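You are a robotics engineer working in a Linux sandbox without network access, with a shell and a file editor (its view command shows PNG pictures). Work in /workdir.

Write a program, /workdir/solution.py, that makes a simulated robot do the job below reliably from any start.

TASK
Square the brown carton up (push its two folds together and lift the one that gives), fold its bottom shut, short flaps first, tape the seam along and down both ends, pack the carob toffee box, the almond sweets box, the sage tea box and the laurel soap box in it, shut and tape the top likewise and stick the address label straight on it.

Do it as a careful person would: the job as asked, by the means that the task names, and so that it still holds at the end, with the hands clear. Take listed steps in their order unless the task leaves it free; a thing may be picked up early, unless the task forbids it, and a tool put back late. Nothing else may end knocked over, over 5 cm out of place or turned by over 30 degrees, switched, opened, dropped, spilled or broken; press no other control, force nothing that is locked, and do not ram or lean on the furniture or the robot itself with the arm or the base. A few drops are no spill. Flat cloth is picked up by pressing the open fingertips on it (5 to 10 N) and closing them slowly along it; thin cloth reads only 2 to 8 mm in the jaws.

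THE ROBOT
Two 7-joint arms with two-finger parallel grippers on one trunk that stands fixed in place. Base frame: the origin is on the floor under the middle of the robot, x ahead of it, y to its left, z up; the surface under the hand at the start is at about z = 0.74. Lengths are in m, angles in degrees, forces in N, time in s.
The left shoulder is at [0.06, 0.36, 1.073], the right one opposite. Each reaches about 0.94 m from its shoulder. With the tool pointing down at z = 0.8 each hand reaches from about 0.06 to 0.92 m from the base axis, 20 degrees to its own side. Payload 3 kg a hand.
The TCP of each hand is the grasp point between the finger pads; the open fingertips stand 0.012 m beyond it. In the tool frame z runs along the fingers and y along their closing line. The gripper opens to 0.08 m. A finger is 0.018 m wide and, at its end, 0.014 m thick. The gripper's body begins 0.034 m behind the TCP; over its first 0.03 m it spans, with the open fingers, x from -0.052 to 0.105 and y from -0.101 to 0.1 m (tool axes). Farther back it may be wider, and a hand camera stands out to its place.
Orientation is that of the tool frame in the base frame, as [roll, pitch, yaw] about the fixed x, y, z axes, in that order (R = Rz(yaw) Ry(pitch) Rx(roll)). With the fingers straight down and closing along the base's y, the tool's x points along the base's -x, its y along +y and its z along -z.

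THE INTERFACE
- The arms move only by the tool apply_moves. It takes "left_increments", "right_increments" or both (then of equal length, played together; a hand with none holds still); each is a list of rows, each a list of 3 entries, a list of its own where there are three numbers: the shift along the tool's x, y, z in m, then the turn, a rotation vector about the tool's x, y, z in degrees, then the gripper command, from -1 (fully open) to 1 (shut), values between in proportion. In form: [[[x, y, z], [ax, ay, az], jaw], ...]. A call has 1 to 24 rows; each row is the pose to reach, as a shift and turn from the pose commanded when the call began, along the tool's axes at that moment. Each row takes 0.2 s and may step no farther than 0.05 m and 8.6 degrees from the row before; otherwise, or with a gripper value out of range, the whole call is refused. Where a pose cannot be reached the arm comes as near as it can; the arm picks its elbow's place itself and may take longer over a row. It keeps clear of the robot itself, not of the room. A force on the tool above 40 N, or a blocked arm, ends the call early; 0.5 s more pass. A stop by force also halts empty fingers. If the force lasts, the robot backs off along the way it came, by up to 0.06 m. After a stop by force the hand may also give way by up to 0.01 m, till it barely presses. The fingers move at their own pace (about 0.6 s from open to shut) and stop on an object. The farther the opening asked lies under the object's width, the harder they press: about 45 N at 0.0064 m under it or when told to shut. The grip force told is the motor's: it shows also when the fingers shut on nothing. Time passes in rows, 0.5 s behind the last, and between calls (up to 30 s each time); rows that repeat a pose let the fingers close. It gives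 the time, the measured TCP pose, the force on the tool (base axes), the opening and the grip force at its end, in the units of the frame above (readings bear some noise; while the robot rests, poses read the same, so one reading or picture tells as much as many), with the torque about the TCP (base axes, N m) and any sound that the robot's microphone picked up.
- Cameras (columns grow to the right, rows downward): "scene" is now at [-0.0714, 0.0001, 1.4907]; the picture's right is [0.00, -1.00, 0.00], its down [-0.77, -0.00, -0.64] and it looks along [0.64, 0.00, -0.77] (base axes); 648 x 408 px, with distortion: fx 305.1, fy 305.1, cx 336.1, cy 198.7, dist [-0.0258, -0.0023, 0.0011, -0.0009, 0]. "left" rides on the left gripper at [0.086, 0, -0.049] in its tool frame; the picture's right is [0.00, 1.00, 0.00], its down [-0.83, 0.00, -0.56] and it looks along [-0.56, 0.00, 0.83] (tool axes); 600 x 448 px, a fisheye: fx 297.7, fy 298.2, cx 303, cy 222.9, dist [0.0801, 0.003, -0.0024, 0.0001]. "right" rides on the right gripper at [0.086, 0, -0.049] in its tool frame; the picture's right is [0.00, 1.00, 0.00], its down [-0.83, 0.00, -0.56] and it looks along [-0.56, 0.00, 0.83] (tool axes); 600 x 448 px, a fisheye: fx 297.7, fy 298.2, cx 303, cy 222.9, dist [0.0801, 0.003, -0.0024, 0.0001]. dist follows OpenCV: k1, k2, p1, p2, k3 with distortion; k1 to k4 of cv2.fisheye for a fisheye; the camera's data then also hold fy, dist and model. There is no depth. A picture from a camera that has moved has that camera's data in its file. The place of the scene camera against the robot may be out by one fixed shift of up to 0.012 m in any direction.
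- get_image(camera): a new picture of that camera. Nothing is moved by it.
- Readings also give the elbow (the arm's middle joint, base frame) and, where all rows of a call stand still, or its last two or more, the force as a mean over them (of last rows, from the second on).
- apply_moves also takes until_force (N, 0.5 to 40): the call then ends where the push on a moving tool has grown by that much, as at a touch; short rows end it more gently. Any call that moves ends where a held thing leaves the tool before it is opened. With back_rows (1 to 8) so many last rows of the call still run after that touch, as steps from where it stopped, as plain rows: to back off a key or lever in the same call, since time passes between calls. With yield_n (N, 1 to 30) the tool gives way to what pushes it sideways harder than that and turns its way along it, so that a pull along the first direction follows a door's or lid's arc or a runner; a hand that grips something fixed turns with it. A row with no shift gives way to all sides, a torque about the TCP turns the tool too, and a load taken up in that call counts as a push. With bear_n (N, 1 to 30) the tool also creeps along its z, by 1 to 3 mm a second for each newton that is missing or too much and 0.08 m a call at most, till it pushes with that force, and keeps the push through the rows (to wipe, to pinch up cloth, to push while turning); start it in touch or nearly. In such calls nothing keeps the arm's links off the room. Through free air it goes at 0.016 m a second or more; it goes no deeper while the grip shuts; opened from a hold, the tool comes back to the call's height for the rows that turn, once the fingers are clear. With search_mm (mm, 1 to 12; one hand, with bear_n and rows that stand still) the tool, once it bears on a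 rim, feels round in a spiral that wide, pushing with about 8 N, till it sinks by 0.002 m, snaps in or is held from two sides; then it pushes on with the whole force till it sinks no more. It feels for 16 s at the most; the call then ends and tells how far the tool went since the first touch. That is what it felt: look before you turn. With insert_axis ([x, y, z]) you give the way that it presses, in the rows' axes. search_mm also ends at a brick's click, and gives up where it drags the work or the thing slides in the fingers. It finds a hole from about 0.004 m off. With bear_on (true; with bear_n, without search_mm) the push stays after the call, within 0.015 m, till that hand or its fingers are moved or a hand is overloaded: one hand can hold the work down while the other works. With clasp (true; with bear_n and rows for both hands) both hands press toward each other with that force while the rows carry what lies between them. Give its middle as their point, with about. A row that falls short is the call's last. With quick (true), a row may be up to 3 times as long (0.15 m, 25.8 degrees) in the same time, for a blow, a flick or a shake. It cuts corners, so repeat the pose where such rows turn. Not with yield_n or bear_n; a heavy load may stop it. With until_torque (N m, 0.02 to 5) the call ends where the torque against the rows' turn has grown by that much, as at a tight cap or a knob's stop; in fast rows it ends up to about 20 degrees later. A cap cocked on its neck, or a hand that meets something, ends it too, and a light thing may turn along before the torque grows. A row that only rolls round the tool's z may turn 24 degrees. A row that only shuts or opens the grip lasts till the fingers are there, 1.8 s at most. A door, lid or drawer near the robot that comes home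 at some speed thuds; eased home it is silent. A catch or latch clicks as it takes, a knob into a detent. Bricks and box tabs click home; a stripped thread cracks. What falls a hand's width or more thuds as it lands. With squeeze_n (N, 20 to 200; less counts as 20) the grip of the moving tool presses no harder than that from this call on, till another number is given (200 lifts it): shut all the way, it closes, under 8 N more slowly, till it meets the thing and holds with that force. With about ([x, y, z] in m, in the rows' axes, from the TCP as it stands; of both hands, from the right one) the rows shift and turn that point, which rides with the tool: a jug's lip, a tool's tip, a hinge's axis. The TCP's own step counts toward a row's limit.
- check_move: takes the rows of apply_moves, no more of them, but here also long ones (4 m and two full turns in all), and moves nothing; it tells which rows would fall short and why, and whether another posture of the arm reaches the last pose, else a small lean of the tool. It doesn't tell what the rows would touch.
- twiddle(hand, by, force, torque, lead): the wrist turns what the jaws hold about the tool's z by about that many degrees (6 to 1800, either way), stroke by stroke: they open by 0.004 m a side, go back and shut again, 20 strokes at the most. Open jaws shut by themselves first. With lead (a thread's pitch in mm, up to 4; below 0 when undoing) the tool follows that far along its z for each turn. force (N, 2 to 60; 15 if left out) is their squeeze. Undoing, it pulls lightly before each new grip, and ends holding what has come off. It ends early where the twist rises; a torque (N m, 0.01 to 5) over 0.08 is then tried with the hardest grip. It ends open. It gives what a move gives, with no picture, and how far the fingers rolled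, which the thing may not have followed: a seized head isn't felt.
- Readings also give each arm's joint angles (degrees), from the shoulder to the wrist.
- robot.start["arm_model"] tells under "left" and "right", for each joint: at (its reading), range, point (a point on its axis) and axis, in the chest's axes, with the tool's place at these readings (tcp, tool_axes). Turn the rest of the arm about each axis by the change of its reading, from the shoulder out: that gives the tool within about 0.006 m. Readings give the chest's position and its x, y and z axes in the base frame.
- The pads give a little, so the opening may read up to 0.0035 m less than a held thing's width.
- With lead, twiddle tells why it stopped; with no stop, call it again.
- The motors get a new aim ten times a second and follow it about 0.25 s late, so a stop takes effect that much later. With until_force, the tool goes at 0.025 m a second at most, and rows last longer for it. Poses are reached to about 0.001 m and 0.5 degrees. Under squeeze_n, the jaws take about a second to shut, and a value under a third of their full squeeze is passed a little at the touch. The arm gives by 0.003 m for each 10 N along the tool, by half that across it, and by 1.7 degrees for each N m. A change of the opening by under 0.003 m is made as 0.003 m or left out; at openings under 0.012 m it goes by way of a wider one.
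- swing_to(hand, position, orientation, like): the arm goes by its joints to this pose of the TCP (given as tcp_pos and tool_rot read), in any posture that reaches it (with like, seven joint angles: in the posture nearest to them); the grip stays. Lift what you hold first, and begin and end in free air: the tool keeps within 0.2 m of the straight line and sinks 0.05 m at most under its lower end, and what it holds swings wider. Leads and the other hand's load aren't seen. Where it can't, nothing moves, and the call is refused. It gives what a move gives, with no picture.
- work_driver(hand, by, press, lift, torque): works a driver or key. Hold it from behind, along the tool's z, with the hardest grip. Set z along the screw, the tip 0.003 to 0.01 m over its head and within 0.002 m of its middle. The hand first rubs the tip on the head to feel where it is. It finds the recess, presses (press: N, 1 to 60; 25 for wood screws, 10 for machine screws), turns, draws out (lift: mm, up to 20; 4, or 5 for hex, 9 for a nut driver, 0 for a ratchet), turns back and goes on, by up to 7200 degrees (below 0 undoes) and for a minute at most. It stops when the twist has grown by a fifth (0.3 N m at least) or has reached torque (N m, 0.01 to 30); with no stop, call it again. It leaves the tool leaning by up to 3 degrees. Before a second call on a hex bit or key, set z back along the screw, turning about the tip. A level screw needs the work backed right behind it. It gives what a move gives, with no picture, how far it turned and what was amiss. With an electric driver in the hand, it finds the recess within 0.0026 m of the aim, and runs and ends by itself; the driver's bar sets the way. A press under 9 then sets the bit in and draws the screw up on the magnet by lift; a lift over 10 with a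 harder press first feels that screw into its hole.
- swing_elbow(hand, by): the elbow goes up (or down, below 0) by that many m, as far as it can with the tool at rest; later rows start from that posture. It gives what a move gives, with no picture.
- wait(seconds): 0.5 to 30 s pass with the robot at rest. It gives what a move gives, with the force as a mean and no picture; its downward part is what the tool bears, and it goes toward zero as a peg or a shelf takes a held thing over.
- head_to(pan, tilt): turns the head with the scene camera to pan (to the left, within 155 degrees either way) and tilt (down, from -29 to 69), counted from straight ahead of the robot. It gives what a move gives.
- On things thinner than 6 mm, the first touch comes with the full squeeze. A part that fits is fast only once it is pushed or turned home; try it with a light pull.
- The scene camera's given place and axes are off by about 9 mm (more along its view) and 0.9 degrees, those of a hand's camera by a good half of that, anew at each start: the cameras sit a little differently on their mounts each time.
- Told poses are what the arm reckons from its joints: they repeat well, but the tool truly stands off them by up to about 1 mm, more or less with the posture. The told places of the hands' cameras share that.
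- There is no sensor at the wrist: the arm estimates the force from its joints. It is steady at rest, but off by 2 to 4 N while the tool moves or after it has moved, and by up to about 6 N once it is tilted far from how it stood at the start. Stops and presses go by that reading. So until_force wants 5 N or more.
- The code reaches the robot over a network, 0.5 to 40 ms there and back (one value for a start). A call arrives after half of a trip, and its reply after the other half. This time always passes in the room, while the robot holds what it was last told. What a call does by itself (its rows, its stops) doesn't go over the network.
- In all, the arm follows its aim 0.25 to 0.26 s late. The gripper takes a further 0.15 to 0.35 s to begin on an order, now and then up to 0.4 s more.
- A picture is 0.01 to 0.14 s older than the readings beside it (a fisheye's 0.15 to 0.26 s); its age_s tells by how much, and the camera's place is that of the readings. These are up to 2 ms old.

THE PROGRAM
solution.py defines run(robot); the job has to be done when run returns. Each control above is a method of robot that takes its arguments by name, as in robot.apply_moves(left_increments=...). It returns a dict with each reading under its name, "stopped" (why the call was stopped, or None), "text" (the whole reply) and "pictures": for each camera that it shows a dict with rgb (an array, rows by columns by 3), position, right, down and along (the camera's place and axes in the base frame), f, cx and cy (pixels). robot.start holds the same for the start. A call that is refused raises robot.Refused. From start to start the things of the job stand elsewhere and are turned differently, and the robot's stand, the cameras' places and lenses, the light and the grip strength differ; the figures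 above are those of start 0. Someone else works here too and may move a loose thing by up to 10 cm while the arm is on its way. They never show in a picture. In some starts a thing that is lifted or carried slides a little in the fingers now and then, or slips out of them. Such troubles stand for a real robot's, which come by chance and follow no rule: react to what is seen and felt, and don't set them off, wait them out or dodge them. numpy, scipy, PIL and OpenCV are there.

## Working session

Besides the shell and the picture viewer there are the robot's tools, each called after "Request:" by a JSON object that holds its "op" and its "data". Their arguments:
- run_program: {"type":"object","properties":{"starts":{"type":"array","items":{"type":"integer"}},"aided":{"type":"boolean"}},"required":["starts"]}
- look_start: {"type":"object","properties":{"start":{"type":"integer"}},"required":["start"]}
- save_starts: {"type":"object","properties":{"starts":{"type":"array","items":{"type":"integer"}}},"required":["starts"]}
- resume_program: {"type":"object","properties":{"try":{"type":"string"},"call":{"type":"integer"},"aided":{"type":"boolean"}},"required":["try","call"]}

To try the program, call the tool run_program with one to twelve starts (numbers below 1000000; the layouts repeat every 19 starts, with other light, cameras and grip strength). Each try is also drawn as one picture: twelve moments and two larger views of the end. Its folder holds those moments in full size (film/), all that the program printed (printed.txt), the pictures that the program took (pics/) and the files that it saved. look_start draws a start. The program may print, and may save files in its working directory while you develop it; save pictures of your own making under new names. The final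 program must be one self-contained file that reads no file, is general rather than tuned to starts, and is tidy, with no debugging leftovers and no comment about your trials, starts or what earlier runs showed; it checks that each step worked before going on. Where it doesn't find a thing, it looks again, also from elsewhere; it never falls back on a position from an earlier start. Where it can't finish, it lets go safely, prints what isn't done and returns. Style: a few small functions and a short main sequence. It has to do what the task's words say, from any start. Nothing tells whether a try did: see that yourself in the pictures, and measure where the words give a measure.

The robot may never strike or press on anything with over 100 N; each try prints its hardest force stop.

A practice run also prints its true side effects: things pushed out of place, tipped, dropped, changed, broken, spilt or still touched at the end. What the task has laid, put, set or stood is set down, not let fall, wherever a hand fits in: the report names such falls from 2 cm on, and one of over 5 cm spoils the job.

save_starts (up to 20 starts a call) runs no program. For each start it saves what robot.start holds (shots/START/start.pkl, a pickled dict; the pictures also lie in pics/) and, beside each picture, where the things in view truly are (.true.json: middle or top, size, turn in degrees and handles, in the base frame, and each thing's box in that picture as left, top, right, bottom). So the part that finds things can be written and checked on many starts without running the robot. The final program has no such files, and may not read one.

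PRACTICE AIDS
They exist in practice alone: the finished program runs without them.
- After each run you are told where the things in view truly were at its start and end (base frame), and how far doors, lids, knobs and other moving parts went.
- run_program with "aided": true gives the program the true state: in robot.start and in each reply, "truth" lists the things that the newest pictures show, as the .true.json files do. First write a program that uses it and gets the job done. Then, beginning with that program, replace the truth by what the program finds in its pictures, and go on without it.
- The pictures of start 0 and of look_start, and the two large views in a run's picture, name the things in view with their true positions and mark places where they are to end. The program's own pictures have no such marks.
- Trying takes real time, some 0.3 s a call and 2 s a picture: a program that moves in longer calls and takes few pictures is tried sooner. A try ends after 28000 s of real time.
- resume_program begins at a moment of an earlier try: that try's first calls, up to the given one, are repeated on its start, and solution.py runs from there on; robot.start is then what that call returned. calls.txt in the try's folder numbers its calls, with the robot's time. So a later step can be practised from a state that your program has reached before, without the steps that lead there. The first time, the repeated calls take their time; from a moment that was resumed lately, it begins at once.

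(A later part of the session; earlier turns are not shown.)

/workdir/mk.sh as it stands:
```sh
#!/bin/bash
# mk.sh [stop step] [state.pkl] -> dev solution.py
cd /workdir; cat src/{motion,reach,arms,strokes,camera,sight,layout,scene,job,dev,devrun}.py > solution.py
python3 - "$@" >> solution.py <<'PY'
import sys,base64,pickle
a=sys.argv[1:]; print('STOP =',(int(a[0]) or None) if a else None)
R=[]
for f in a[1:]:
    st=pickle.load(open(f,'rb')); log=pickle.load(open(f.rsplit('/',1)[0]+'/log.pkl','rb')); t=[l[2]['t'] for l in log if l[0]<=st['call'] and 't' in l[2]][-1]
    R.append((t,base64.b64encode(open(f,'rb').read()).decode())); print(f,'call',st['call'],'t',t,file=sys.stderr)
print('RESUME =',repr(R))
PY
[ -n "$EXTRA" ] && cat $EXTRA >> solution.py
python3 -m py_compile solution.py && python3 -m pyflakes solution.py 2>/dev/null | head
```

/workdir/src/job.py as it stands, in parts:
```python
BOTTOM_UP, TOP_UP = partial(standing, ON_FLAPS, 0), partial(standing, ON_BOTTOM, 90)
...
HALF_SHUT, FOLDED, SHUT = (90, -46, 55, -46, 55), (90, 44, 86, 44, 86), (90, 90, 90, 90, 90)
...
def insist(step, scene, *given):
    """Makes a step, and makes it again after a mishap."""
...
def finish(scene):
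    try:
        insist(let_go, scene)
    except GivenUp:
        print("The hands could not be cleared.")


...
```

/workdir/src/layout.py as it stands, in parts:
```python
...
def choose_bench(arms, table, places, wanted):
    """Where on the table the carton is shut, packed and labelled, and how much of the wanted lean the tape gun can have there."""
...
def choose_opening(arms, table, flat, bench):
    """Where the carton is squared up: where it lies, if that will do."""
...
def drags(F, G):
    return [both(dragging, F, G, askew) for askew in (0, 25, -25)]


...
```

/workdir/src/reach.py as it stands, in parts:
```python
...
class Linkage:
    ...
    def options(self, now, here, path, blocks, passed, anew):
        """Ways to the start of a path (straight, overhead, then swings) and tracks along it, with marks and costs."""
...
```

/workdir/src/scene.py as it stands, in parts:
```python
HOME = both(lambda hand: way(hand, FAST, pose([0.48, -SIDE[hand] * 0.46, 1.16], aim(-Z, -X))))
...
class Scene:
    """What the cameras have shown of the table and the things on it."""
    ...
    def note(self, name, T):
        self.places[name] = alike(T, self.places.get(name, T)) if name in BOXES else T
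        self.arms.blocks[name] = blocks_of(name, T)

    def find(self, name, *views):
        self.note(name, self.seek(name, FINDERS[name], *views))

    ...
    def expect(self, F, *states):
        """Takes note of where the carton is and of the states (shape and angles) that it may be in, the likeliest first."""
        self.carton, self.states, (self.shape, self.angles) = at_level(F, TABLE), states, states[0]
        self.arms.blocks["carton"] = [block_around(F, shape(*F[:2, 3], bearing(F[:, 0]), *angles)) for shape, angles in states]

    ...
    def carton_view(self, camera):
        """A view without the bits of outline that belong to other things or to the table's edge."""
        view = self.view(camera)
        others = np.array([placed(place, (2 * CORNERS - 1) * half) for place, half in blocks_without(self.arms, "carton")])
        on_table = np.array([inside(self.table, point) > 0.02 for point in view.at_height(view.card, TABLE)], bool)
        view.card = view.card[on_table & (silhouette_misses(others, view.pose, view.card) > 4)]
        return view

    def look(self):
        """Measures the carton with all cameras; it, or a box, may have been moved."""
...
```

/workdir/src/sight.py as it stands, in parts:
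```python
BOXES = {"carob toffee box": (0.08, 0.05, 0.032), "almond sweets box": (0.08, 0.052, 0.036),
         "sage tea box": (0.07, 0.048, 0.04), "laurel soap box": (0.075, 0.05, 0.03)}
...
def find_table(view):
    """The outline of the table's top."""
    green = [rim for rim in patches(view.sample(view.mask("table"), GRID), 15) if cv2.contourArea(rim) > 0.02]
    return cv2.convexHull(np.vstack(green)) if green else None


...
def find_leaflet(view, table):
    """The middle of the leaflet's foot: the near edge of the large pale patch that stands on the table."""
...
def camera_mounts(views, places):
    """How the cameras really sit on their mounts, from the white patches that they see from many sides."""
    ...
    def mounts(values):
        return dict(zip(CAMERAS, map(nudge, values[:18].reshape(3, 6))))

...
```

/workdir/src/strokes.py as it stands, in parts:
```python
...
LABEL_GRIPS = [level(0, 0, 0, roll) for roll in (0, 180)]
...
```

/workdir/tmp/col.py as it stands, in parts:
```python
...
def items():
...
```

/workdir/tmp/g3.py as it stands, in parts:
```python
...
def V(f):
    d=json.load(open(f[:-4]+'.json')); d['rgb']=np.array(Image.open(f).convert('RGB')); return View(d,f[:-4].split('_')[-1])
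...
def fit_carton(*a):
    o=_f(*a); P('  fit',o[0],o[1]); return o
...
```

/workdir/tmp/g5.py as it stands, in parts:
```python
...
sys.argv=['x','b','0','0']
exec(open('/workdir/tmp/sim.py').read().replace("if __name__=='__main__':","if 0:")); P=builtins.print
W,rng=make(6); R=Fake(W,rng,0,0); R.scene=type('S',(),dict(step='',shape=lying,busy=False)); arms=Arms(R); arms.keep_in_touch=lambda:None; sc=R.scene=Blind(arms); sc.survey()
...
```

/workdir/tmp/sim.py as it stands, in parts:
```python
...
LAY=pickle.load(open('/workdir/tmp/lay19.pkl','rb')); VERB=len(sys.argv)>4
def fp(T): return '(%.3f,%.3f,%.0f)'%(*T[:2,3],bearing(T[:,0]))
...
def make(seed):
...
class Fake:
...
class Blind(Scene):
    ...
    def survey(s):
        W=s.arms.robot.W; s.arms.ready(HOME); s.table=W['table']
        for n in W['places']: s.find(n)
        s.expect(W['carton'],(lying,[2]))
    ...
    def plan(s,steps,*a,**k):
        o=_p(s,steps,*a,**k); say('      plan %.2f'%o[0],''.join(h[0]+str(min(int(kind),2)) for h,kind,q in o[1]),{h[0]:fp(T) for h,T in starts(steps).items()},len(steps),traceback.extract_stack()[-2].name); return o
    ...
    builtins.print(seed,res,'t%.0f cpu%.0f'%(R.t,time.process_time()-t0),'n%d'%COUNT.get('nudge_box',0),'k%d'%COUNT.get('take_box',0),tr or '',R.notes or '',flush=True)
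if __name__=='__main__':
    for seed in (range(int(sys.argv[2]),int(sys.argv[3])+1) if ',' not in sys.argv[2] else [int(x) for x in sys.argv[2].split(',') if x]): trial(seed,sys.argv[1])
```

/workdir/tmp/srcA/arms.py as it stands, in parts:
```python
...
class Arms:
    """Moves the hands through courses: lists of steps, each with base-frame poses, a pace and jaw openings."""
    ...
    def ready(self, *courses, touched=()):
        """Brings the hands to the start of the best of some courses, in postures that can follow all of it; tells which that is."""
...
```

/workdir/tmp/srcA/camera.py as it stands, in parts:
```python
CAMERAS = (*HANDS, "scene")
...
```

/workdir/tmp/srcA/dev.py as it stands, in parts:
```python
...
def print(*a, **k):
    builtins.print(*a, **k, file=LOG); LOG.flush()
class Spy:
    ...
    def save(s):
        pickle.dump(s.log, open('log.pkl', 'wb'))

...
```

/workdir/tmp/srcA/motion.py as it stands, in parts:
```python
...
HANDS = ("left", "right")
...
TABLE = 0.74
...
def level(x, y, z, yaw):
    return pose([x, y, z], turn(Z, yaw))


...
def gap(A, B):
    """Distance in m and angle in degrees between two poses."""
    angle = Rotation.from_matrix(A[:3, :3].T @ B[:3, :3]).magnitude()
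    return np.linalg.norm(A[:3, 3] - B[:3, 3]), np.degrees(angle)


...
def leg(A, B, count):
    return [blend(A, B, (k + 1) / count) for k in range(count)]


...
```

```bash
cd /workdir && export OMP_NUM_THREADS=1 && head -1 tmp/s56.txt | cut -c250-; cat > tmp/g6.py <<'E'
import sys
sys.argv=['x','b','0','0']
exec(open('/workdir/tmp/sim.py').read().replace("if __name__=='__main__':","if 0:")); P=builtins.print
P([fp(s['carton']) for s in LAY.values()] if isinstance(LAY,dict) else [fp(s['carton']) for s in LAY])
W,rng=make(56); R=Fake(W,rng,0,0); R.scene=type('S',(),dict(step='',shape=lying,busy=False)); arms=Arms(R); arms.keep_in_touch=lambda:None; sc=R.scene=Blind(arms); sc.survey()
B,lean=choose_bench(arms,sc.table,sc.places,70); F=choose_opening(arms,sc.table,sc.carton,B); P(fp(sc.carton),fp(F))
route=[sc.carton]+leg(sc.carton,F,1+int(gap(sc.carton,F)[1]/65))
for A,G in zip(route,route[1:]):
    P(fp(A),fp(G),[(round(float(arms.plan(st,('carton',*BOXES))[0]),2),[round(float(arms.options(h,st,('carton',*BOXES),True)['marks'].max()),2) for h in HANDS]) for st in drags(A,G)])
E
python3 tmp/g6.py; grep -n "def dragging" -A22 src/strokes.py
```

```text
51)'} (0.517,-0.359,-24) [0.309 0.405 0.   ]
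['(0.613,-0.240,-82)', '(0.361,-0.207,-4)', '(0.589,-0.189,-70)', '(0.350,-0.181,-91)', '(0.391,-0.267,-105)', '(0.424,-0.177,21)', '(0.444,-0.275,-10)', '(0.533,-0.264,-42)', '(0.406,-0.175,-90)', '(0.588,-0.218,-79)', '(0.386,-0.114,-72)', '(0.559,-0.233,-113)', '(0.402,-0.172,-90)', '(0.404,-0.125,-90)', '(0.364,-0.208,-68)', '(0.590,-0.198,177)', '(0.419,-0.178,-20)', '(0.442,-0.180,-68)', '(0.487,-0.142,-119)']
(0.517,-0.359,-24) (0.460,-0.205,-85)
(0.517,-0.359,-24) (0.460,-0.205,-85) [(-9.42, [-9.42, 0.81]), (-14.41, [-14.41, 1.0]), (-16.15, [-16.15, -0.23])]
60:def dragging(hand, F, G, askew=0):
61-    """Fingertips press on the flat carton and take it from one pose to another."""
62-    middle = placed(F, 0.075 * X)
63-    across = level(*middle, askew - 90 - bearing((np.linalg.inv(F) @ G)[:, 0]) / 2)
64-    held = leaning(across, [SIDE[hand] * 0.08, 0, 0.007], SIDE[hand] * X, 5)
65-    track = [T @ np.linalg.inv(F) @ held for T in leg(F, G, 4)]
66-    return (way(hand, FAST, hovering(held, 0.16), jaw=0.03) + way(hand, EASY, hovering(held, 0.03)) + way(hand, CREEP, held)
67-            + way(hand, 0.012, *track) + way(hand, EASY, hovering(track[-1], 0.03)) + way(hand, FAST, hovering(track[-1], 0.16)))
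68-
69-
70-def backing(F, tilt, back=0.0, height=0.0):
71-    """The left fingers stand behind the fold that stays on the table."""
72-    return leaning(F, [-0.102 - back, 0, height + 0.0023 + 0.018 * np.sin(np.radians(tilt))], -X, tilt, -FINGER)
73-
74-
75-def free_fold(angle, push, height):
76-    return np.array([0.102 + 0.15 * np.cos(np.radians(angle)) - push, 0, height + 0.15 * np.sin(np.radians(angle))])
77-
78-
79-def opening(F):
80-    """The hands push the two folds together, and the right one takes its fold up."""
81-    def step(pace, angle, push, tilt, back=0.0, height=0.0):
82-        right = leaning(F, free_fold(angle, push, height - 0.003), -X, np.interp(angle, [10, 40], [7, 0]), FINGER)
```

```bash
cd /workdir && export OMP_NUM_THREADS=1 && cat > tmp/x6.py <<'E'
def run(robot):
    global SPY, ARMS
    SPY = spy = Spy(robot); spy.start = spy.first; ARMS = arms = Arms(spy); scene = Scene(arms)
    arms.ready(HOME)
    view = scene.view("scene"); scene.table = find_table(view); scene.note("leaflet", find_leaflet(view, scene.table))
    scene.find("label", view); scene.find("tape gun", view)
    scene.expect(level(.51, -.228, TABLE, -158), (TOP_UP, SHUT)); scene.bench = level(.5, -.22, TABLE, -154.2); scene.needed = np.zeros((0, 4))
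    try:
        scene.look()
        insist(stick_label, scene); insist(inspect_label, scene); finish(scene)
    except Exception: print(traceback.format_exc())
    spy.save()
E
EXTRA=tmp/x6.py ./mk.sh 0
```

```text
(no output)
```

Request:
{"op": "resume_program", "data": {"try": "097_start82", "call": 616, "aided": true}}

```text
start 82: the program ran to its end; ended at 1073 s after 62 calls; force stops 0; side effects: none; picture: runs/101_start82/film.png
truly, at the start (base frame, m): brown carton middle [0.59, -0.213, 0.742], turned -79.0 degrees; carob toffee box middle [0.449, 0.021, 0.756], turned -71.0 degrees; brown carton inside top [0.551, -0.221, 0.818], turned -79.0 degrees; almond sweets box middle [0.53, 0.2, 0.758], turned -133.0 degrees; sage tea box middle [0.613, -0.043, 0.76], turned 147.0 degrees; laurel soap box middle [0.554, 0.068, 0.755], turned -16.0 degrees; address label middle [0.75, -0.031, 0.815], turned -81.0 degrees; brown carton back bottom flap middle [0.536, -0.376, 0.751], turned to 0.0 degrees (shut 90.0, open 0.0); brown carton front bottom flap middle [0.507, -0.229, 0.742], turned to 0.0 degrees (shut 90.0, open 0.0); brown carton left bottom flap middle [0.506, -0.204, 0.748], turned to 0.0 degrees (shut 90.0, open 0.0); brown carton back wall middle [0.618, -0.361, 0.751], turned to 178.0 degrees (shut 90.0, open 0.0); brown carton left wall middle [0.585, -0.189, 0.748], turned to 2.0 degrees (shut 90.0, open 0.0); label feeder middle [0.775, -0.027, 0.777], turned -81.0 degrees; brown carton back top flap middle [0.7, -0.345, 0.751], turned to 0.0 degrees (shut 90.0, open 0.0); brown carton left top flap middle [0.663, -0.174, 0.748], turned to 0.0 degrees (shut 90.0, open 0.0); brown carton front top flap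 middle [0.672, -0.198, 0.742], turned to 0.0 degrees (shut 90.0, open 0.0)
truly, at the end (base frame, m): brown carton middle [0.453, -0.168, 0.787], turned 27.0 degrees; address label middle [0.471, -0.2, 0.835], turned 115.0 degrees; brown carton back top flap middle [0.51, -0.268, 0.833], turned to 90.3 degrees (shut 90.0, open 0.0); brown carton left top flap middle [0.432, -0.262, 0.829], turned to 90.0 degrees (shut 90.0, open 0.0); brown carton back wall middle [0.527, -0.302, 0.787], turned to 92.3 degrees (shut 90.0, open 0.0); red tape gun middle [0.621, -0.626, 0.769], turned -13.0 degrees; brown carton left wall middle [0.399, -0.281, 0.787], turned to 87.7 degrees (shut 90.0, open 0.0); brown carton front top flap middle [0.47, -0.202, 0.833], turned to 90.3 degrees (shut 90.0, open 0.0); brown carton right top flap middle [0.547, -0.208, 0.829], turned to 90.0 degrees (shut 90.0, open 0.0)
truly, parts that move: brown carton back bottom flap turns from 90 (shut) to 0 (open) degrees: 0 at the start, -45.1 to 90.3 on the way, 90 at the end; brown carton front bottom flap turns from 90 (shut) to 0 (open) degrees: 0 at the start, -44.9 to 90.3 on the way, 90 at the end; brown carton left bottom flap turns from 90 (shut) to 0 (open) degrees: 0 at the start, 0 to 107.3 on the way, 89.7 at the end; brown carton back wall turns from 90 (shut) to 0 (open) degrees: 178 at the start, 46.2 to 178 on the way, 92.3 at the end; brown carton left wall turns from 90 (shut) to 0 (open) degrees: 2 at the start, 2 to 133.8 on the way, 87.7 at the end; brown carton back top flap turns from 90 (shut) to 0 (open) degrees: 0 at the start, -68.5 to 90.3 on the way, 90.3 at the end; brown carton left top flap turns from 90 (shut) to 0 (open) degrees: 0 at the start, 0 to 90 on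 the way, 90 at the end; brown carton front top flap turns from 90 (shut) to 0 (open) degrees: 0 at the start, -70.3 to 90.3 on the way, 90.3 at the end
```

```bash
cd /workdir && grep -v "pic " runs/101_start82/log.txt | cut -c1-150 | head -70
```

```text
#1 977s wait L[0.568 -0.202 0.968] F[2.7 0.0 -0.1] w80 R[0.581 -0.634 0.900] F[-0.8 2.4 1.6] w50 bb90.0 bt90.3 bw92.3 fb90.0 ft90.3 lb89.7 lt90.0 lw87
#2 982s apply L[0.478 0.460 1.160] F[3.8 -0.4 1.4] w80 bb90.0 bt90.3 bw92.3 lb89.7 lt90.0 lw87.7
#3 984s apply R[0.479 -0.460 1.160] F[-1.3 1.6 1.1] w80 bt90.3 bw92.3 ft90.3 lt90.0 lw87.7
#4 985s wait L[0.478 0.460 1.160] F[3.5 0.2 -0.1] w80 R[0.480 -0.460 1.160] F[-1.4 1.5 0.8] w80 bt90.3 bw92.3 ft90.3 lt90.0 lw87.7
  ready 0 / 1 3.63 l0r0 0s
#5 986s head_ L[0.478 0.460 1.160] F[3.5 0.2 -0.1] w80 R[0.480 -0.460 1.160] F[-1.4 1.4 1.0] w80 bt90.3 bw92.3 ft90.3 lt90.0 lw87.7
#6 987s wait L[0.478 0.460 1.160] F[3.5 0.1 -0.2] w80 R[0.480 -0.460 1.160] F[-1.3 1.6 1.4] w80 bt90.3 bw92.3 ft90.3 lt90.0 lw87.7
  note leafle (0.812,-0.388,-2) 
  note label (0.754,-0.031,8) err[4 0] -1.3
  note tape g (0.625,-0.635,-13) 
  look top (0.494,-0.246,-151) [92 94 90 91 90] sh0.67 err[-1 -11] yaw-1.5 tilt90 bb90 bt90 fb90 ft90 lb90 lt90 lw88 rt90 1s
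#11 994s apply L[0.646 -0.044 0.916] F[3.1 -0.2 -1.4] w50 bt90.3 bw92.3 fb90.0 ft90.3 lt90.0 lw87.7 rt90.0 rw87.7
#12 995s wait L[0.646 -0.044 0.916] F[3.6 1.8 0.8] w50 R[0.479 -0.460 1.160] F[0.1 0.9 1.9] w80 bt90.3 bw92.3 fb90.0 ft90.3 lt90.0 lw87.7 rt90.0 rw87.
  ready 0 / 2 3.65 l0r0 0s
  note label (0.751,-0.036,8) err[1 -5] -0.8
#14 997s apply L[0.642 -0.053 0.914] F[3.6 -0.3 0.2] w50 bt90.3 bw92.3 fb90.0 ft90.3 lt90.0 lw87.7 rt90.0 rw87.7
#15 999s apply L[0.671 -0.049 0.845] F[1.1 -0.5 1.6] w50 bt90.3 bw92.3 fb90.0 ft90.3 lt90.0 lw87.7 rt90.0 rw87.7
#16 1000s apply L[0.702 -0.045 0.829] F[1.5 1.0 -0.9] w50 bt90.3 bw92.3 fb90.0 ft90.3 lt90.0 lw87.7 rt90.0 rw87.7
#17 1006s apply L[0.666 -0.050 0.875] F[2.9 1.0 0.4] w0 bt90.3 bw92.3 fb90.0 ft90.3 lt90.0 lw87.7 rt90.0 rw87.7
#18 1009s apply L[0.646 -0.053 0.964] F[1.8 0.1 0.1] w0 bt90.3 bw92.3 fb90.0 ft90.3 lt90.0 lw87.7 rt90.0 rw87.7
#19 1012s apply R[0.393 -0.256 0.979] F[-0.6 0.7 2.4] w80 bt90.3 bw92.3 fb90.0 ft90.3 lt90.0 lw87.7 rt90.0 rw87.7
#20 1017s apply L[0.491 -0.208 0.959] F[2.1 -1.9 -1.6] w0 bt90.3 bw92.3 fb90.0 ft90.3 lt90.0 lw87.7 rt90.0 rw87.7
#21 1018s wait L[0.491 -0.208 0.959] F[2.2 -1.8 -1.5] w0 R[0.393 -0.256 0.980] F[-1.3 0.2 1.7] w80 bt90.3 bw92.3 fb90.0 ft90.3 lt90.0 lw87.7 rt90.0 rw
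  ready 1 / 2 2.81 r0l0 1s
  look top (0.489,-0.227,-154) [ 97  94 101 103 116] sh0.75 err[6 8] yaw0.6 tilt90 bb90 bt90 fb90 ft90 lb90 lt90 lw88 rt90 1s
  NOT POISED []
#26 1022s apply L[0.434 -0.157 1.137] F[3.9 1.5 -0.9] w0 bt90.3 bw92.3 ft90.3 lt90.0 lw87.7 rt90.0 rw87.7
#27 1024s swing L[0.441 -0.146 1.137] F[2.2 0.1 -1.8] w0 bt90.3 bw92.3 ft90.3 lt90.0 lw87.7 rt90.0 rw87.7
#28 1026s apply L[0.486 -0.184 0.961] F[0.5 0.0 -3.2] w0 bt90.3 bw92.3 ft90.3 lt90.0 lw87.7 rt90.0 rw87.7
  enter left True dq [0 1 0 0 0 0 0] [ -11   46   75   86    1   82 -184]
#29 1027s apply R[0.386 -0.234 0.978] F[0.2 -0.7 3.2] w80 bt90.3 bw92.3 ft90.3 lt90.0 lw87.7 rt90.0 rw87.7
#30 1028s wait L[0.486 -0.184 0.960] F[1.3 0.6 -3.5] w0 R[0.386 -0.234 0.978] F[0.4 -0.6 3.1] w80 bt90.3 bw92.3 ft90.3 lt90.0 lw87.7 rt90.0 rw87.7
  ready 1 / 2 2.86 l2r0 1s
  look top (0.488,-0.227,-155) [ 97  94 101 112 116] sh0.67 err[6 9] yaw1.7 tilt90 bb90 bt90 fb90 ft90 lb90 lt90 lw88 rt90 1s
#35 1030s apply L[0.485 -0.184 0.960] F[1.2 0.0 -1.9] w0 bt90.3 bw92.3 ft90.3 lt90.0 lw87.7 rt90.0 rw87.7
#36 1031s apply R[0.385 -0.233 0.979] F[-0.7 -0.6 2.6] w80 bt90.3 bw92.3 ft90.3 lt90.0 lw87.7 rt90.0 rw87.7
#37 1034s apply L[0.515 -0.170 0.867] F[3.8 0.8 3.5] w0 bt90.3 bw92.3 ft90.3 lt90.0 lw87.7 rt90.0 rw87.7
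#38 1036s apply R[0.439 -0.207 0.870] F[-0.5 -0.8 1.6] w30 bt90.3 bw92.3 ft90.3 lt90.0 lw87.7 rt90.0 rw87.7
#39 1038s apply R[0.439 -0.207 0.853] F[-0.3 1.4 1.3] w30 bt90.3 bw92.3 ft90.3 lt90.0 lw87.7 rt90.0 rw87.7
#40 1040s apply R[0.440 -0.207 0.849] F[-0.6 0.5 8.4] w30 bt90.3 bw92.3 ft90.3 lt90.0 lw87.7 rt90.0 rw87.7
#41 1043s apply L[0.541 -0.158 0.862] F[2.0 0.0 -0.6] w14 bt90.3 bw92.3 ft90.3 lt90.0 lw87.7 rt90.0 rw87.7
#42 1045s apply L[0.549 0.017 1.015] F[2.0 -1.1 -2.1] w14 bt90.3 bw92.3 ft90.3 lt90.0 lw87.7 rt90.0 rw87.7
#43 1046s apply R[0.439 -0.206 0.869] F[0.6 0.4 1.0] w30 bt90.3 bw92.3 ft90.3 lt90.0 lw87.7 rt90.0 rw87.7
#44 1047s apply R[0.475 -0.190 0.869] F[-0.3 -0.8 0.9] w30 bt90.3 bw92.3 ft90.3 lt90.0 lw87.7 rt90.0 rw87.7
#45 1049s apply R[0.475 -0.190 0.853] F[-0.9 -1.9 2.2] w30 bt90.3 bw92.3 ft90.3 lt90.0 lw87.7 rt90.0 rw87.7
#46 1051s apply R[0.475 -0.190 0.849] F[-1.9 -1.3 10.9] w30 bt90.3 bw92.3 ft90.3 lt90.0 lw87.7 rt90.0 rw87.7
#47 1052s apply R[0.475 -0.189 0.869] F[-0.2 -0.4 1.7] w30 bt90.3 bw92.3 ft90.3 lt90.0 lw87.7 rt90.0 rw87.7
#48 1053s apply R[0.511 -0.173 0.869] F[-1.4 0.2 2.6] w30 bt90.3 bw92.3 ft90.3 lt90.0 lw87.7 rt90.0 rw87.7
#49 1054s apply R[0.512 -0.173 0.853] F[-0.9 -1.0 3.6] w30 bt90.3 bw92.3 ft90.3 lt90.0 lw87.7 rt90.0 rw87.7
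#50 1056s apply R[0.512 -0.172 0.849] F[-3.3 -1.9 9.9] w30 bt90.3 bw92.3 ft90.3 lt90.0 lw87.7 rt90.0 rw87.7
#51 1057s apply R[0.511 -0.173 0.868] F[-0.4 0.2 2.9] w30 bt90.3 bw92.3 ft90.3 lt90.0 lw87.7 rt90.0 rw87.7
#52 1059s apply R[0.439 -0.207 0.978] F[0.4 1.0 1.6] w80 bt90.3 bw92.3 ft90.3 lt90.0 lw87.7 rt90.0 rw87.7
#53 1060s wait L[0.550 0.016 1.015] F[2.6 1.3 -1.7] w14 R[0.439 -0.207 0.978] F[0.4 0.8 1.9] w80 bt90.3 bw92.3 ft90.3 lt90.0 lw87.7 rt90.0 rw87.7
  look top (0.485,-0.230,-152) [ 92  91 101 118 116] sh0.71 err[-1 8] yaw-1.1 tilt90 bb90 bt90 fb90 ft90 lb90 lt90 lw88 rb90 rt90 1s
#58 1063s apply L[0.550 0.016 1.015] F[2.6 1.3 -1.7] w30 bt90.3 bw92.3 ft90.3 lt90.0 lw87.7 rb89.7 rt90.0 rw87.7
#59 1064s apply R[0.439 -0.207 0.978] F[0.4 0.9 2.1] w80 bt90.3 bw92.3 ft90.3 lt90.0 lw87.7 rb89.7 rt90.0 rw87.7
#60 1065s wait L[0.550 0.016 1.015] F[2.6 1.3 -1.7] w30 R[0.439 -0.207 0.978] F[0.4 1.0 1.7] w80 bt90.3 bw92.3 ft90.3 lt90.0 lw87.7 rb89.7 rt90.0 rw87
#61 1070s apply L[0.479 0.508 1.139] F[2.1 0.3 -4.1] w30 bt90.3 bw92.3 ft90.3 lt90.0 lw87.7 rb89.7 rt90.0 rw87.7
#62 1073s apply R[0.480 -0.509 1.138] F[0.5 0.8 2.4] w80 bt90.3 bw92.3 ft90.3 lt90.0 lw87.7 rt90.0
  WITHDRAW ['3.15 r0l0'] [0.75, 0.67, 0.71]
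  LET GO done
```

View /workdir/runs/101_start82/film.png

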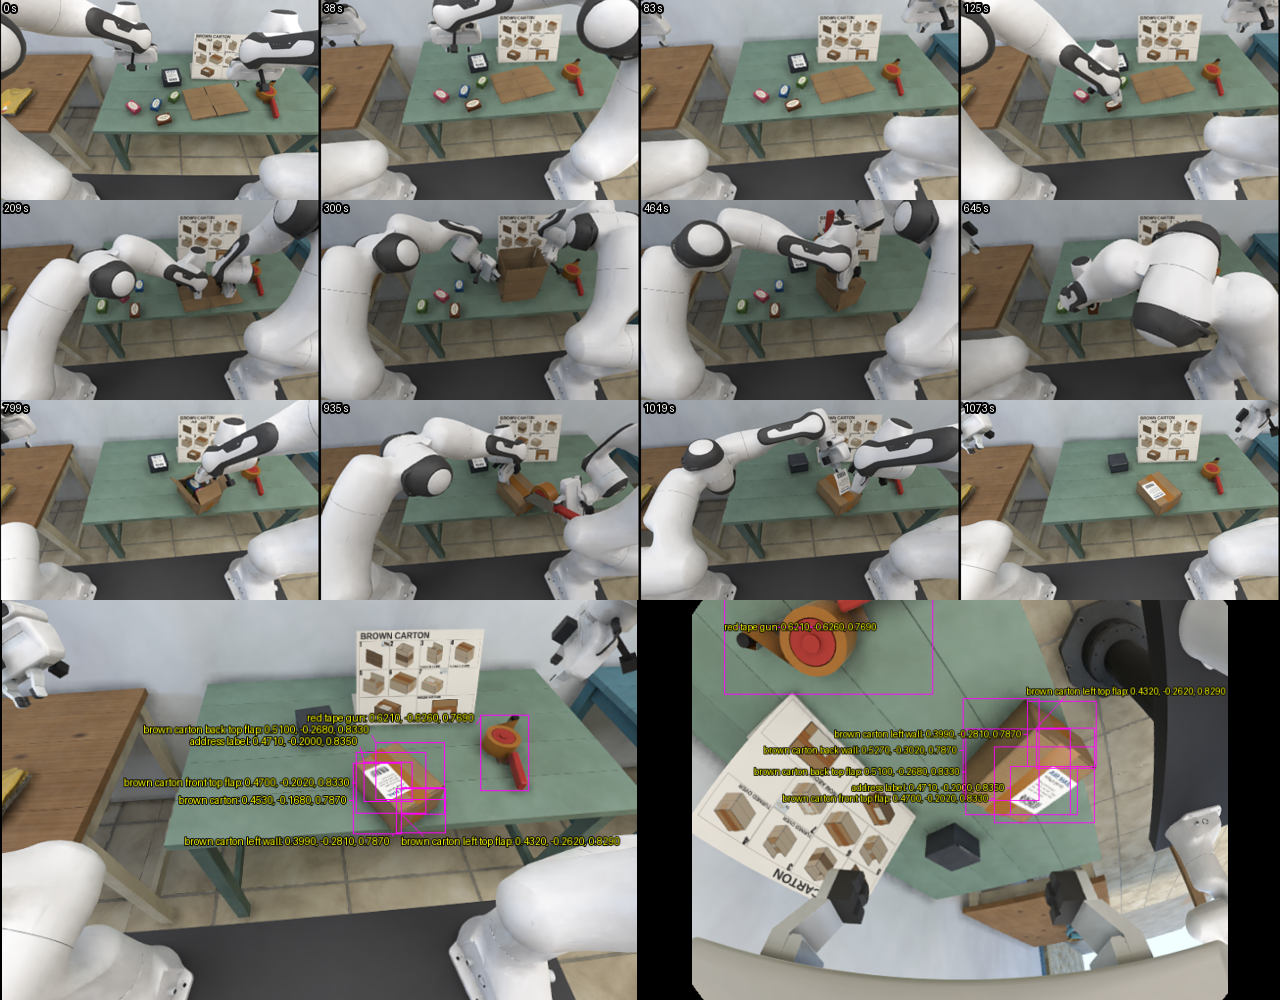

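```bash
cd /workdir && cat src/camera.py | sed -n 1,146p; grep -n "def fit_carton" -B42 -A32 src/sight.py; ls runs/097_start82/pics | tail -30 | grep png
```

```text
CAMERAS = (*HANDS, "scene")
HUES = [("table", 0, 0), ("grey", 0.15, 0.08), ("grey", 0.07, 0.2), ("grey", 0.2, -0.04), ("card", 0.36, -0.2), ("orange", 0.54, -0.62),
        ("red", 1.1, 0.02), ("red", 0.8, 0.03), ("carob toffee box", 0.57, -0.28), ("almond sweets box", 0.75, 0.25),
        ("laurel soap box", -0.27, 0.42), ("sage tea box", -0.1, -0.45)]


def nudge(values):
    return pose(values[:3], Rotation.from_rotvec(values[3:]).as_matrix())


class View:
    """A picture with its camera; colours are told by how they differ from the table's green."""

    def __init__(self, shot, camera, mount=np.eye(4)):
        axes = np.column_stack([shot["right"], shot["down"], shot["along"]])
        self.camera = camera
        self.told = pose(shot["position"], Rotation.from_matrix(axes).as_matrix())
        self.pose = self.told @ mount
        self.lens = np.array([[shot["f"], 0, shot["cx"]], [0, shot.get("fy", shot["f"]), shot["cy"]], [0, 0, 1]], float)
        self.dist = np.array(shot.get("dist", [0] * 5), float)
        self.model = cv2.fisheye if shot.get("model") == "fisheye" else cv2
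        self.rgb = cv2.GaussianBlur(np.asarray(shot["rgb"], np.float32), (0, 0), 0.6)
        logs = np.log(self.rgb + 8)
        hue = logs[..., ::2] - logs[..., 1:2]
        green = (hue.sum(-1) < -0.15) & (hue[..., 0] < 0.04) & (hue[..., 1] < 0.06)
        self.green = np.median(logs[green], 0) if green.any() else logs.mean((0, 1))
        self.light = (logs - self.green).min(-1)
        hue = hue - (self.green[::2] - self.green[1])
        self.kinds = np.argmin([np.hypot(hue[..., 0] - r, hue[..., 1] - b) for _, r, b in HUES], 0)
        self.card = self.outline(hue)

    def mask(self, *names):
        return np.array([name in names for name, _, _ in HUES], np.uint8)[self.kinds]

    def pixels(self, points):
        local = (np.asarray(points, float) - self.pose[:3, 3]) @ self.pose[:3, :3]
        local[..., 2] = np.maximum(local[..., 2], 0.45 * np.linalg.norm(local[..., :2], axis=-1))
        flat = self.model.projectPoints(local.reshape(-1, 1, 3), np.zeros(3), np.zeros(3), self.lens, self.dist)[0]
        return flat.reshape(*local.shape[:-1], 2).astype(np.float32)

    def rays(self, pixels):
        """Directions of pixels in the camera's axes."""
        flat = self.model.undistortPoints(np.asarray(pixels, float).reshape(-1, 1, 2), self.lens, self.dist).reshape(-1, 2)
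        rays = np.column_stack([flat, np.ones(len(flat))])
        return rays / np.linalg.norm(rays, axis=1, keepdims=True)

    def at_height(self, rays, z):
        """Where rays meet a level plane."""
        rays, eye = rays @ self.pose[:3, :3].T, self.pose[:3, 3]
        return eye + rays * ((z - eye[2]) / np.minimum(rays[:, 2:], -0.05))

    def sample(self, image, points):
        """Values of an image at points of the base frame; 0 where they are out of view."""
        px = np.atleast_3d(self.pixels(points).T).T
        return cv2.remap(image, px, None, cv2.INTER_NEAREST).reshape(np.shape(points)[:-1])

    def outline(self, hue):
        """Rays, finer than a pixel, along which the table meets card."""
        table = cv2.medianBlur(self.mask("table"), 3)
        rows, columns = np.nonzero(table > cv2.erode(table, np.ones((3, 3))))
        soft = cv2.GaussianBlur(table.astype(np.float32), (0, 0), 2)
        normal = np.column_stack([g[rows, columns] for g in np.gradient(soft)[::-1]])
        normal /= np.linalg.norm(normal, axis=1, keepdims=True) + 1e-9
        px = (np.column_stack([columns, rows])[:, None] + np.linspace(-5, 3, 17)[:, None] * normal[:, None]).astype(np.float32)[:30000]
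        others = np.exp(self.green + [[0.36, 0, -0.2], [0.15, 0, 0.08]]) - 8
        across = np.cross(*others).astype(np.float32)
        profile = cv2.remap(self.rgb @ across / (across @ (np.exp(self.green) - 8)), px, None, cv2.INTER_LINEAR)[:, 4:]
        level = profile[:, -2:].mean(1, keepdims=True)
        within = cv2.remap(hue, px[:, :4], None, cv2.INTER_LINEAR).mean(1)
        good = (np.hypot(*(within - [0.31, -0.15]).T) < 0.108) & (level[:, 0] > 0.4) & (profile[:, 0] < 0.3 * level[:, 0])
        share = np.clip(profile / np.maximum(level, 0.1), -0.2, 1.2).sum(1, keepdims=True)
        found = (px[:, -1] + normal[:30000] * (0.25 - 0.5 * share))[good]
        return self.rays(found[::1 + len(found) // 400]) if len(found) else np.zeros((0, 3))

    def blobs(self, mask, z):
        """Level pose, length and width of each whole patch of a mask, taken to lie at a height."""
        found = []
        for rim in cv2.findContours(mask, cv2.RETR_EXTERNAL, cv2.CHAIN_APPROX_NONE)[0]:
            if len(rim) < 20 or rim.min() < 2 or (rim.max(0) > np.array(mask.shape[::-1]) - 3).any():
                continue
            m = cv2.moments(cv2.convexHull((self.at_height(self.rays(rim), z)[:, :2] * 1000).astype(np.float32)))
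            if m["m00"] > 200:
                spreads, axes = np.linalg.eigh(np.array([[m["mu20"], m["mu11"]], [m["mu11"], m["mu02"]]]) / m["m00"])
                middle = np.array([m["m10"], m["m01"]]) / m["m00"] / 1000
                found.append((level(*middle, z, bearing(axes[:, 1])), *(0.004 * np.sqrt(np.abs(spreads[::-1])))))
        return found


def silhouette_misses(solids, eye, rays):
    """By how many pixels each ray passes outside a set of convex solids."""
    rays, misses = rays @ eye[:3, :3].T, []
    for corners in solids - eye[:3, 3]:
        flat = corners[:, :2] / np.maximum(-corners[:, 2:], 0.01)
        ring = corners[cv2.convexHull(flat.astype(np.float32), returnPoints=False)[:, 0]]
        normals = np.cross(ring, np.roll(ring, -1, 0))
        misses.append((rays @ (normals / np.linalg.norm(normals, axis=1, keepdims=True)).T).max(1))
    return 300 * np.min(misses, 0)


def fit(misses, guess, spread, scales=(12, 3, 1)):
    """Values near a guess that make most misses small."""
    values = np.array(guess, float)
    for scale in scales:
        for _ in range(5):
            now = misses(values)
            slopes = np.column_stack([(misses(values + 0.01 * s) - now) / 0.01 for s in np.diag(spread)])
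            weighted = slopes.T / (scale ** 2 + now ** 2) / 4
            values -= spread * np.linalg.solve(weighted @ slopes + np.eye(len(values)), weighted @ now + (values - guess) / spread)
    return values


ON_FLAPS, ON_END, ON_BOTTOM = 0.862, 0.844, 0.7875
BOTTOM_RIM, TOP_RIM = ON_FLAPS + HIGH / 2, ON_BOTTOM + HIGH / 2
CORNERS = np.array([[i, j, k] for i in (0, 1) for j in (0, 1) for k in (0, 1)])


def panels(T, square, upper=(0, 0, 0, 0), lower=0):
    """Corners of the carton's walls and flaps, about the middle of its tube; flaps count from the side -y on, leftward."""
    sides = np.array([0.2 * X, 0.15 * turn(Z, square) @ X])
    start, solids = -sides.sum(0) / 2, []
    for k, side in enumerate([*sides, *-sides]):
        along, half = unit(side), 0.0455 - 0.004 * (k % 2)
        out = np.array([along[1], -along[0], 0])
        solids.append(start - 0.001 * along - half * Z + CORNERS @ [side + 0.002 * along, CARD * out, 2 * half * Z])
        for up, angle in ((Z, np.radians(upper[k])), (-Z, np.radians(lower))):
            way, face = up * np.cos(angle) - out * np.sin(angle), out * np.cos(angle) + up * np.sin(angle)
            solids.append(start + 0.002 * along + half * up + CORNERS @ [side - 0.004 * along, CARD * face, (FLAP + 0.0015) * way])
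        start = start + side
    return np.array(solids) @ T[:3, :3].T + T[:3, 3]


def lying(x, y, yaw, square):
    """The carton's panels while it lies on a long wall, whose middle and heading are given."""
    middle = 0.075 * np.array([np.cos(np.radians(square)), 0, np.sin(np.radians(square))])
    return panels(level(x, y, TABLE + CARD, yaw) @ pose(middle, turn(X, 90)), square)


def standing(z, lower, x, y, yaw, square, *upper):
    """The carton's panels while its middle is at a height and its lower flaps are at an angle."""
    return panels(level(x, y, z, yaw), square, upper, lower)


def on_end(x, y, yaw):
    return panels(level(x, y, ON_END, yaw) @ pose([0, 0, 0], turn(Y, -90)), 90, (90,) * 4)
84-    """How far three stretches of the held tape gun's handle are from the hand's camera, by how wide they look."""
85-    r, g, b = view.rgb.transpose(2, 0, 1)
86-    parts = cv2.connectedComponents(((r > 1.45 * np.maximum(g, b)) & (g < 1.3 * b + 4)).astype(np.uint8))[1]
87-    widths = np.sum(parts[40:280] == max(1, parts[200, 303]), axis=1).reshape(3, -1)
88-    return 0.022 * view.lens[0, 0] / (1 + np.median(widths, 1))
89-
90-
91-def find_strip(view, C):
92-    """True if the seam of the carton with this rim shows tape all along."""
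93-    seam = [[s, n, 0.002] for s in np.linspace(-0.085, 0.085, 12) for n in (-0.012, -0.006, 0.006, 0.012)]
94-    return view.sample(view.mask("orange"), placed(C, seam)).mean() > 0.65 or None
95-
96-
97-def patches(mask, grain):
98-    """Outlines in the base frame of the patches of a mask over the grid, without specks up to a size in cells."""
99-    mask = cv2.morphologyEx(cv2.morphologyEx(mask, cv2.MORPH_CLOSE, np.ones((3, 3))), cv2.MORPH_OPEN, np.ones((grain, grain)))
100-    rims = cv2.findContours(mask, cv2.RETR_EXTERNAL, cv2.CHAIN_APPROX_SIMPLE)[0]
101-    return [GRID[rim[:, 0, 1], rim[:, 0, 0], :2].astype(np.float32) for rim in rims]
102-
103-
104-def find_table(view):
105-    """The outline of the table's top."""
106-    green = [rim for rim in patches(view.sample(view.mask("table"), GRID), 15) if cv2.contourArea(rim) > 0.02]
107-    return cv2.convexHull(np.vstack(green)) if green else None
108-
109-
110-def inside(table, point):
111-    return cv2.pointPolygonTest(table, (float(point[0]), float(point[1])), True)
112-
113-
114-def find_leaflet(view, table):
115-    """The middle of the leaflet's foot: the near edge of the large pale patch that stands on the table."""
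116-    pale = view.sample(view.mask("grey") & (view.light > -0.1), GRID)
117-    pale[pale > 0] = [inside(table, point) > 0.04 for point in GRID[pale > 0]]
118-    hulls = [cv2.convexHull(rim) for rim in patches(pale, 1)]
119-    hull = max(hulls, key=cv2.contourArea, default=np.zeros((1, 1, 2), np.float32))
120-    corners = cv2.approxPolyDP(hull, 0.012, True)[:, 0]
121-    ends = max(zip(corners, np.roll(corners, 1, 0)), key=lambda ends: ends[1][1] - ends[0][1])
122-    if ends[1][1] - ends[0][1] > 0.2:
123-        return level(*np.mean(ends, 0), TABLE, bearing(ends[1] - ends[0]) - 90)
124-
125-
126:def fit_carton(views, shape, guess, spread):
127-    """Values of a shape that match the carton's outline, and the share of that which they explain; the scene camera may be a little out."""
128-    def misses(values, edges):
129-        solids = shape(*values[2:])
130-        return [silhouette_misses(solids + np.r_[values[:2], 0] * (view.camera == "scene"), view.pose, rays) for view, rays in zip(views, edges)]
131-
132-    around = [view.card[np.hypot(*(view.at_height(view.card, TABLE + 0.05)[:, :2] - guess[:2]).T) < 0.33] for view in views]
133-    gates = [30 / np.linalg.norm(view.pose[:3, 3] - [*guess[:2], TABLE]) for view in views]
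134-    guess = np.r_[0.0, 0.0, guess]
135-    near = [rays[miss < gate] for rays, miss, gate in zip(around, misses(guess, around), gates)]
136-    values = fit(lambda values: np.concatenate(misses(values, near)), guess, np.r_[0.002, 0.002, spread])
137-    left = np.concatenate(misses(values, around))
138-    return values[2:], np.sum(np.abs(left) < 2) / max(len(left), 100)
139-
140-
141-def find_flat(views):
142-    """The middle of the flat carton's lowest wall, x toward the fold that gives; the slots between the flaps tell which that is."""
143-    card = np.max([view.sample(view.mask("card"), GRID + 0.01 * Z) for view in views], 0)
144-    for rim in sorted((r for r in patches(card, 13) if 0.04 < cv2.contourArea(r) < 0.12), key=lambda r: abs(cv2.contourArea(r) - 0.083)):
145-        middle, sides, yaw = cv2.minAreaRect(rim)
146-        slots = [[[0.05 + x, y, 0.012] for x in np.arange(-0.008, 0.009, 0.002)] for y in (-0.1, -0.08, -0.06, 0.06, 0.08, 0.1)]
147-        options = []
148-        for yaw in yaw + 90 * (sides[0] < sides[1]) + np.array([0, 180]):
149-            values, share = fit_carton(views, lambda *v: lying(*v, 2), [*placed(level(*middle, 0, yaw), -0.075 * X)[:2], yaw], [0.05, 0.05, 10])
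150-            F = level(*values[:2], TABLE, values[2])
151-            options.append((sum(np.ptp(view.sample(view.light, placed(F, slots)), axis=1).sum() for view in views), share, F))
152-        _, share, F = max(options, key=lambda option: option[0])
153-        if share > 0.5:
154-            return F
155-
156-
157-FINDERS = {"label": find_label, "tape gun": find_gun, **{name: partial(find_box, name=name) for name in BOXES}}
158-
566_right.png
572_right.png
575_right.png
583_right.png
584_left.png
585_scene.png
645_left.png
646_scene.png
647_scene.png
657_right.png
660_left.png
674_right.png
675_left.png
676_right.png
677_scene.png
```

```bash
cd /workdir && export OMP_NUM_THREADS=1 && for d in runs/08[57]_*; do awk '/stick_label/{f=1} f&&/look top/{print FILENAME, $0}' $d/log.txt | head -1 | cut -c6-125; done; cat > tmp/g7.py <<'E'
exec(open('/workdir/tmp/g3.py').read().split("for g in LABEL_GRIPS:")[0])
import glob
S=Scene(arms); S.table=sc.table; S.places=sc.places
fs=sorted(glob.glob('runs/097_start82/pics/0[0-4]*.png')); P([f[-14:] for f in fs])
S.mounts=camera_mounts([V([f for f in fs if 'scene' in f][0])]+[V(f) for f in fs if 'scene' not in f],S.places) 
P({k:(v[:3,3].round(4),Rotation.from_matrix(v[:3,:3]).as_rotvec(degrees=True).round(1)) for k,v in S.mounts.items()})
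for names in (dict(left='675_left',right='676_right',scene='677_scene'),dict(left='584_left',right='583_right',scene='585_scene')):
  def VV(c,g=None):
    v=V('runs/097_start82/pics/%s.png'%names[c]); v.pose=v.told@S.mounts[c]; return v
  S.view=VV
  views=[S.carton_view(c) for c in CAMERAS]; P([len(v.card) for v in views])
  for g in ((.49,-.235,-153),(.51,-.228,-158),(.48,-.24,-149)):
    for sp in ([.03,.03,8,10,15,15,15,15],[.03,.03,8,3,1,1,1,1],[.03,.03,8,1,1,1,1,1]):
        P(g,sp[3:5],*fit_carton(views,TOP_UP,np.r_[g,SHUT],sp))
E
python3 tmp/g7.py
```

```text
085_start38/log.txt   look top (0.473,-0.222,-147) [ 92  82  90 103  90] sh0.93 err[6 1] yaw-0.1 tilt90 bb90 bt90 fb90 f
085_start40/log.txt   look top (0.436,-0.179,-137) [ 92  62 100  97  90] sh0.77 err[5 -1] yaw-0.6 tilt90 bb90 bt90 fb90 
085_start43/log.txt   look top (0.463,-0.143,-144) [92 81 90 90 90] sh0.92 err[3 -0] yaw0.0 tilt90 bb90 bt90 fb90 ft90 l
085_start45/log.txt   look top (0.460,-0.153,-144) [ 93  97  90 108  90] sh0.99 err[3 1] yaw-0.4 tilt90 bb90 bt90 fb90 f
085_start46/log.txt   look top (0.439,-0.212,-136) [ 92  85  97 103  90] sh0.86 err[4 2] yaw-0.8 tilt90 bb90 bt90 fb90 f
085_start47/log.txt   look top (0.462,-0.089,-138) [93 90 90 94 90] sh0.96 err[5 0] yaw1.1 tilt90 bb90 bt90 fb90 ft90 lb
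085_start48/log.txt   look top (0.460,-0.175,-142) [ 92  93 110 113 116] sh0.70 err[4 1] yaw-0.9 tilt90 bb90 bt90 fb90 f
085_start49/log.txt   look top (0.466,-0.179,-148) [ 92 101  90 102  92] sh0.93 err[5 1] yaw-0.2 tilt90 bb90 bt90 fb90 f
087_start50/log.txt   look top (0.449,-0.163,-140) [93 98 90 88 90] sh0.98 err[3 1] yaw-1.0 tilt90 bb90 bt90 fb90 ft90 l
087_start51/log.txt   look top (0.445,-0.203,-133) [ 93  90  90 102  90] sh0.94 err[4 1] yaw-0.1 tilt90 bb90 bt90 fb90 f
087_start52/log.txt   look top (0.355,-0.108,-114) [93 90 90 80 90] sh0.90 err[5 0] yaw0.5 tilt90 bb90 bt90 fb90 ft90 lb
087_start53/log.txt   look top (0.434,-0.270,-144) [ 89  90  90  96 102] sh0.74 err[2 2] yaw0.3 tilt90 bb90 bt90 fb90 ft
087_start55/log.txt   look top (0.426,-0.273,-143) [93 94 90 96 90] sh0.94 err[3 -1] yaw-0.2 tilt90 bb90 bt90 fb90 ft90 
087_start56/log.txt   look top (0.449,-0.161,-141) [ 96  94  92 100  90] sh0.89 err[2 1] yaw0.9 tilt90 bb90 bt90 fb90 ft
087_start57/log.txt   look top (0.448,-0.217,-140) [94 89 90 93 90] sh0.98 err[4 -0] yaw-0.5 tilt90 bb90 bt90 fb90 ft90 
087_start58/log.txt   look top (0.455,-0.261,-142) [93 92 90 88 90] sh0.98 err[6 1] yaw0.1 tilt90 bb90 bt90 fb90 ft90 lb
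087_start59/log.txt   look top (0.434,-0.178,-138) [92 86 90 84 90] sh0.86 err[3 1] yaw-0.3 tilt90 bb90 bt90 fb90 ft90 l
087_start60/log.txt   look top (0.434,-0.196,-143) [92 88 90 89 90] sh0.94 err[3 -1] yaw-0.8 tilt90 bb90 bt90 fb90 ft90 
{'leaflet': '(0.812,-0.393,-3)', 'label': '(0.754,-0.032,7)', 'tape gun': '(0.611,-0.637,-15)', 'carob toffee box': '(0.448,0.021,108)', 'almond sweets box': '(0.530,0.203,47)', 'sage tea box': '(0.612,-0.045,144)', 'laurel soap box': '(0.553,0.067,163)'} [0.38  0.405 0.   ]
['s/000_left.png', '/000_right.png', '/000_scene.png', '/008_scene.png', '/009_scene.png', 's/012_left.png', 's/016_left.png', 's/019_left.png', 's/023_left.png', 's/027_left.png', '/035_right.png', '/038_right.png', '/042_right.png', '/045_right.png', '/049_right.png']
{'left': (array([ 0.   , -0.004, -0.003]), array([ 0.2, -0.2, -0.1])), 'right': (array([ 0.002,  0.001, -0.014]), array([ 0.3,  0.4, -0. ])), 'scene': (array([-0.001, -0.001,  0.01 ]), array([-0.1, -0. ,  0.3]))}
[355, 343, 284]
(0.49, -0.235, -153) [10, 15] [   0.51    -0.228 -157.491   93.126   84.355   90.     101.09    94.144] 0.8172268907563025
(0.49, -0.235, -153) [3, 1] [   0.51    -0.228 -157.384   92.998   89.993   90.      91.131   90.   ] 0.7783613445378151
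(0.49, -0.235, -153) [1, 1] [   0.51    -0.228 -157.288   92.817   89.993   90.      91.097   90.   ] 0.7783613445378151
(0.51, -0.228, -158) [10, 15] [   0.51    -0.228 -157.494   93.129   84.369   90.     101.098   94.15 ] 0.8172268907563025
(0.51, -0.228, -158) [3, 1] [   0.51    -0.228 -157.39    93.003   89.993   90.      91.132   90.   ] 0.7794117647058824
(0.51, -0.228, -158) [1, 1] [   0.51    -0.228 -157.293   92.822   89.993   90.      91.1     90.   ] 0.7783613445378151
(0.48, -0.24, -149) [10, 15] [   0.51    -0.228 -157.487   93.132   84.327   85.629  101.418   94.16 ] 0.8184679958027282
(0.48, -0.24, -149) [3, 1] [   0.51    -0.228 -157.381   92.993   89.993   90.      91.13    90.   ] 0.7775445960125918
(0.48, -0.24, -149) [1, 1] [   0.51    -0.228 -157.285   92.814   89.993   90.      91.096   90.   ] 0.7775445960125918
[294, 88, 290]
(0.49, -0.235, -153) [10, 15] [   0.506   -0.228 -156.554   92.179   42.375   90.      91.691   90.   ] 0.8643790849673203
(0.49, -0.235, -153) [3, 1] [   0.509   -0.227 -156.557   92.305   89.979   90.      89.858   90.   ] 0.8235294117647058
(0.49, -0.235, -153) [1, 1] [   0.51    -0.226 -156.558   91.345   89.944   90.      89.827   90.   ] 0.8218954248366013
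(0.51, -0.228, -158) [10, 15] [   0.506   -0.228 -156.554   92.183   42.412   90.      91.79    90.   ] 0.8643790849673203
(0.51, -0.228, -158) [3, 1] [   0.509   -0.227 -156.56    92.282   89.979   90.      89.858   90.   ] 0.8218954248366013
(0.51, -0.228, -158) [1, 1] [   0.51    -0.226 -156.56    91.345   89.945   90.      89.827   90.   ] 0.8218954248366013
(0.48, -0.24, -149) [10, 15] [   0.506   -0.228 -156.552   92.186   42.377   90.      91.761   90.   ] 0.8643790849673203
(0.48, -0.24, -149) [3, 1] [   0.509   -0.227 -156.555   92.312   89.979   90.      89.858   90.   ] 0.8251633986928104
(0.48, -0.24, -149) [1, 1] [   0.51    -0.226 -156.556   91.353   89.945   90.      89.827   90.   ] 0.8218954248366013
```

```bash
cd /workdir && python3 -c "
from PIL import Image
a=Image.open('runs/097_start82/film.png'); a.crop((0,600,1280,1000)).save('tmp/a.png')"
```

```text
(no output)
```

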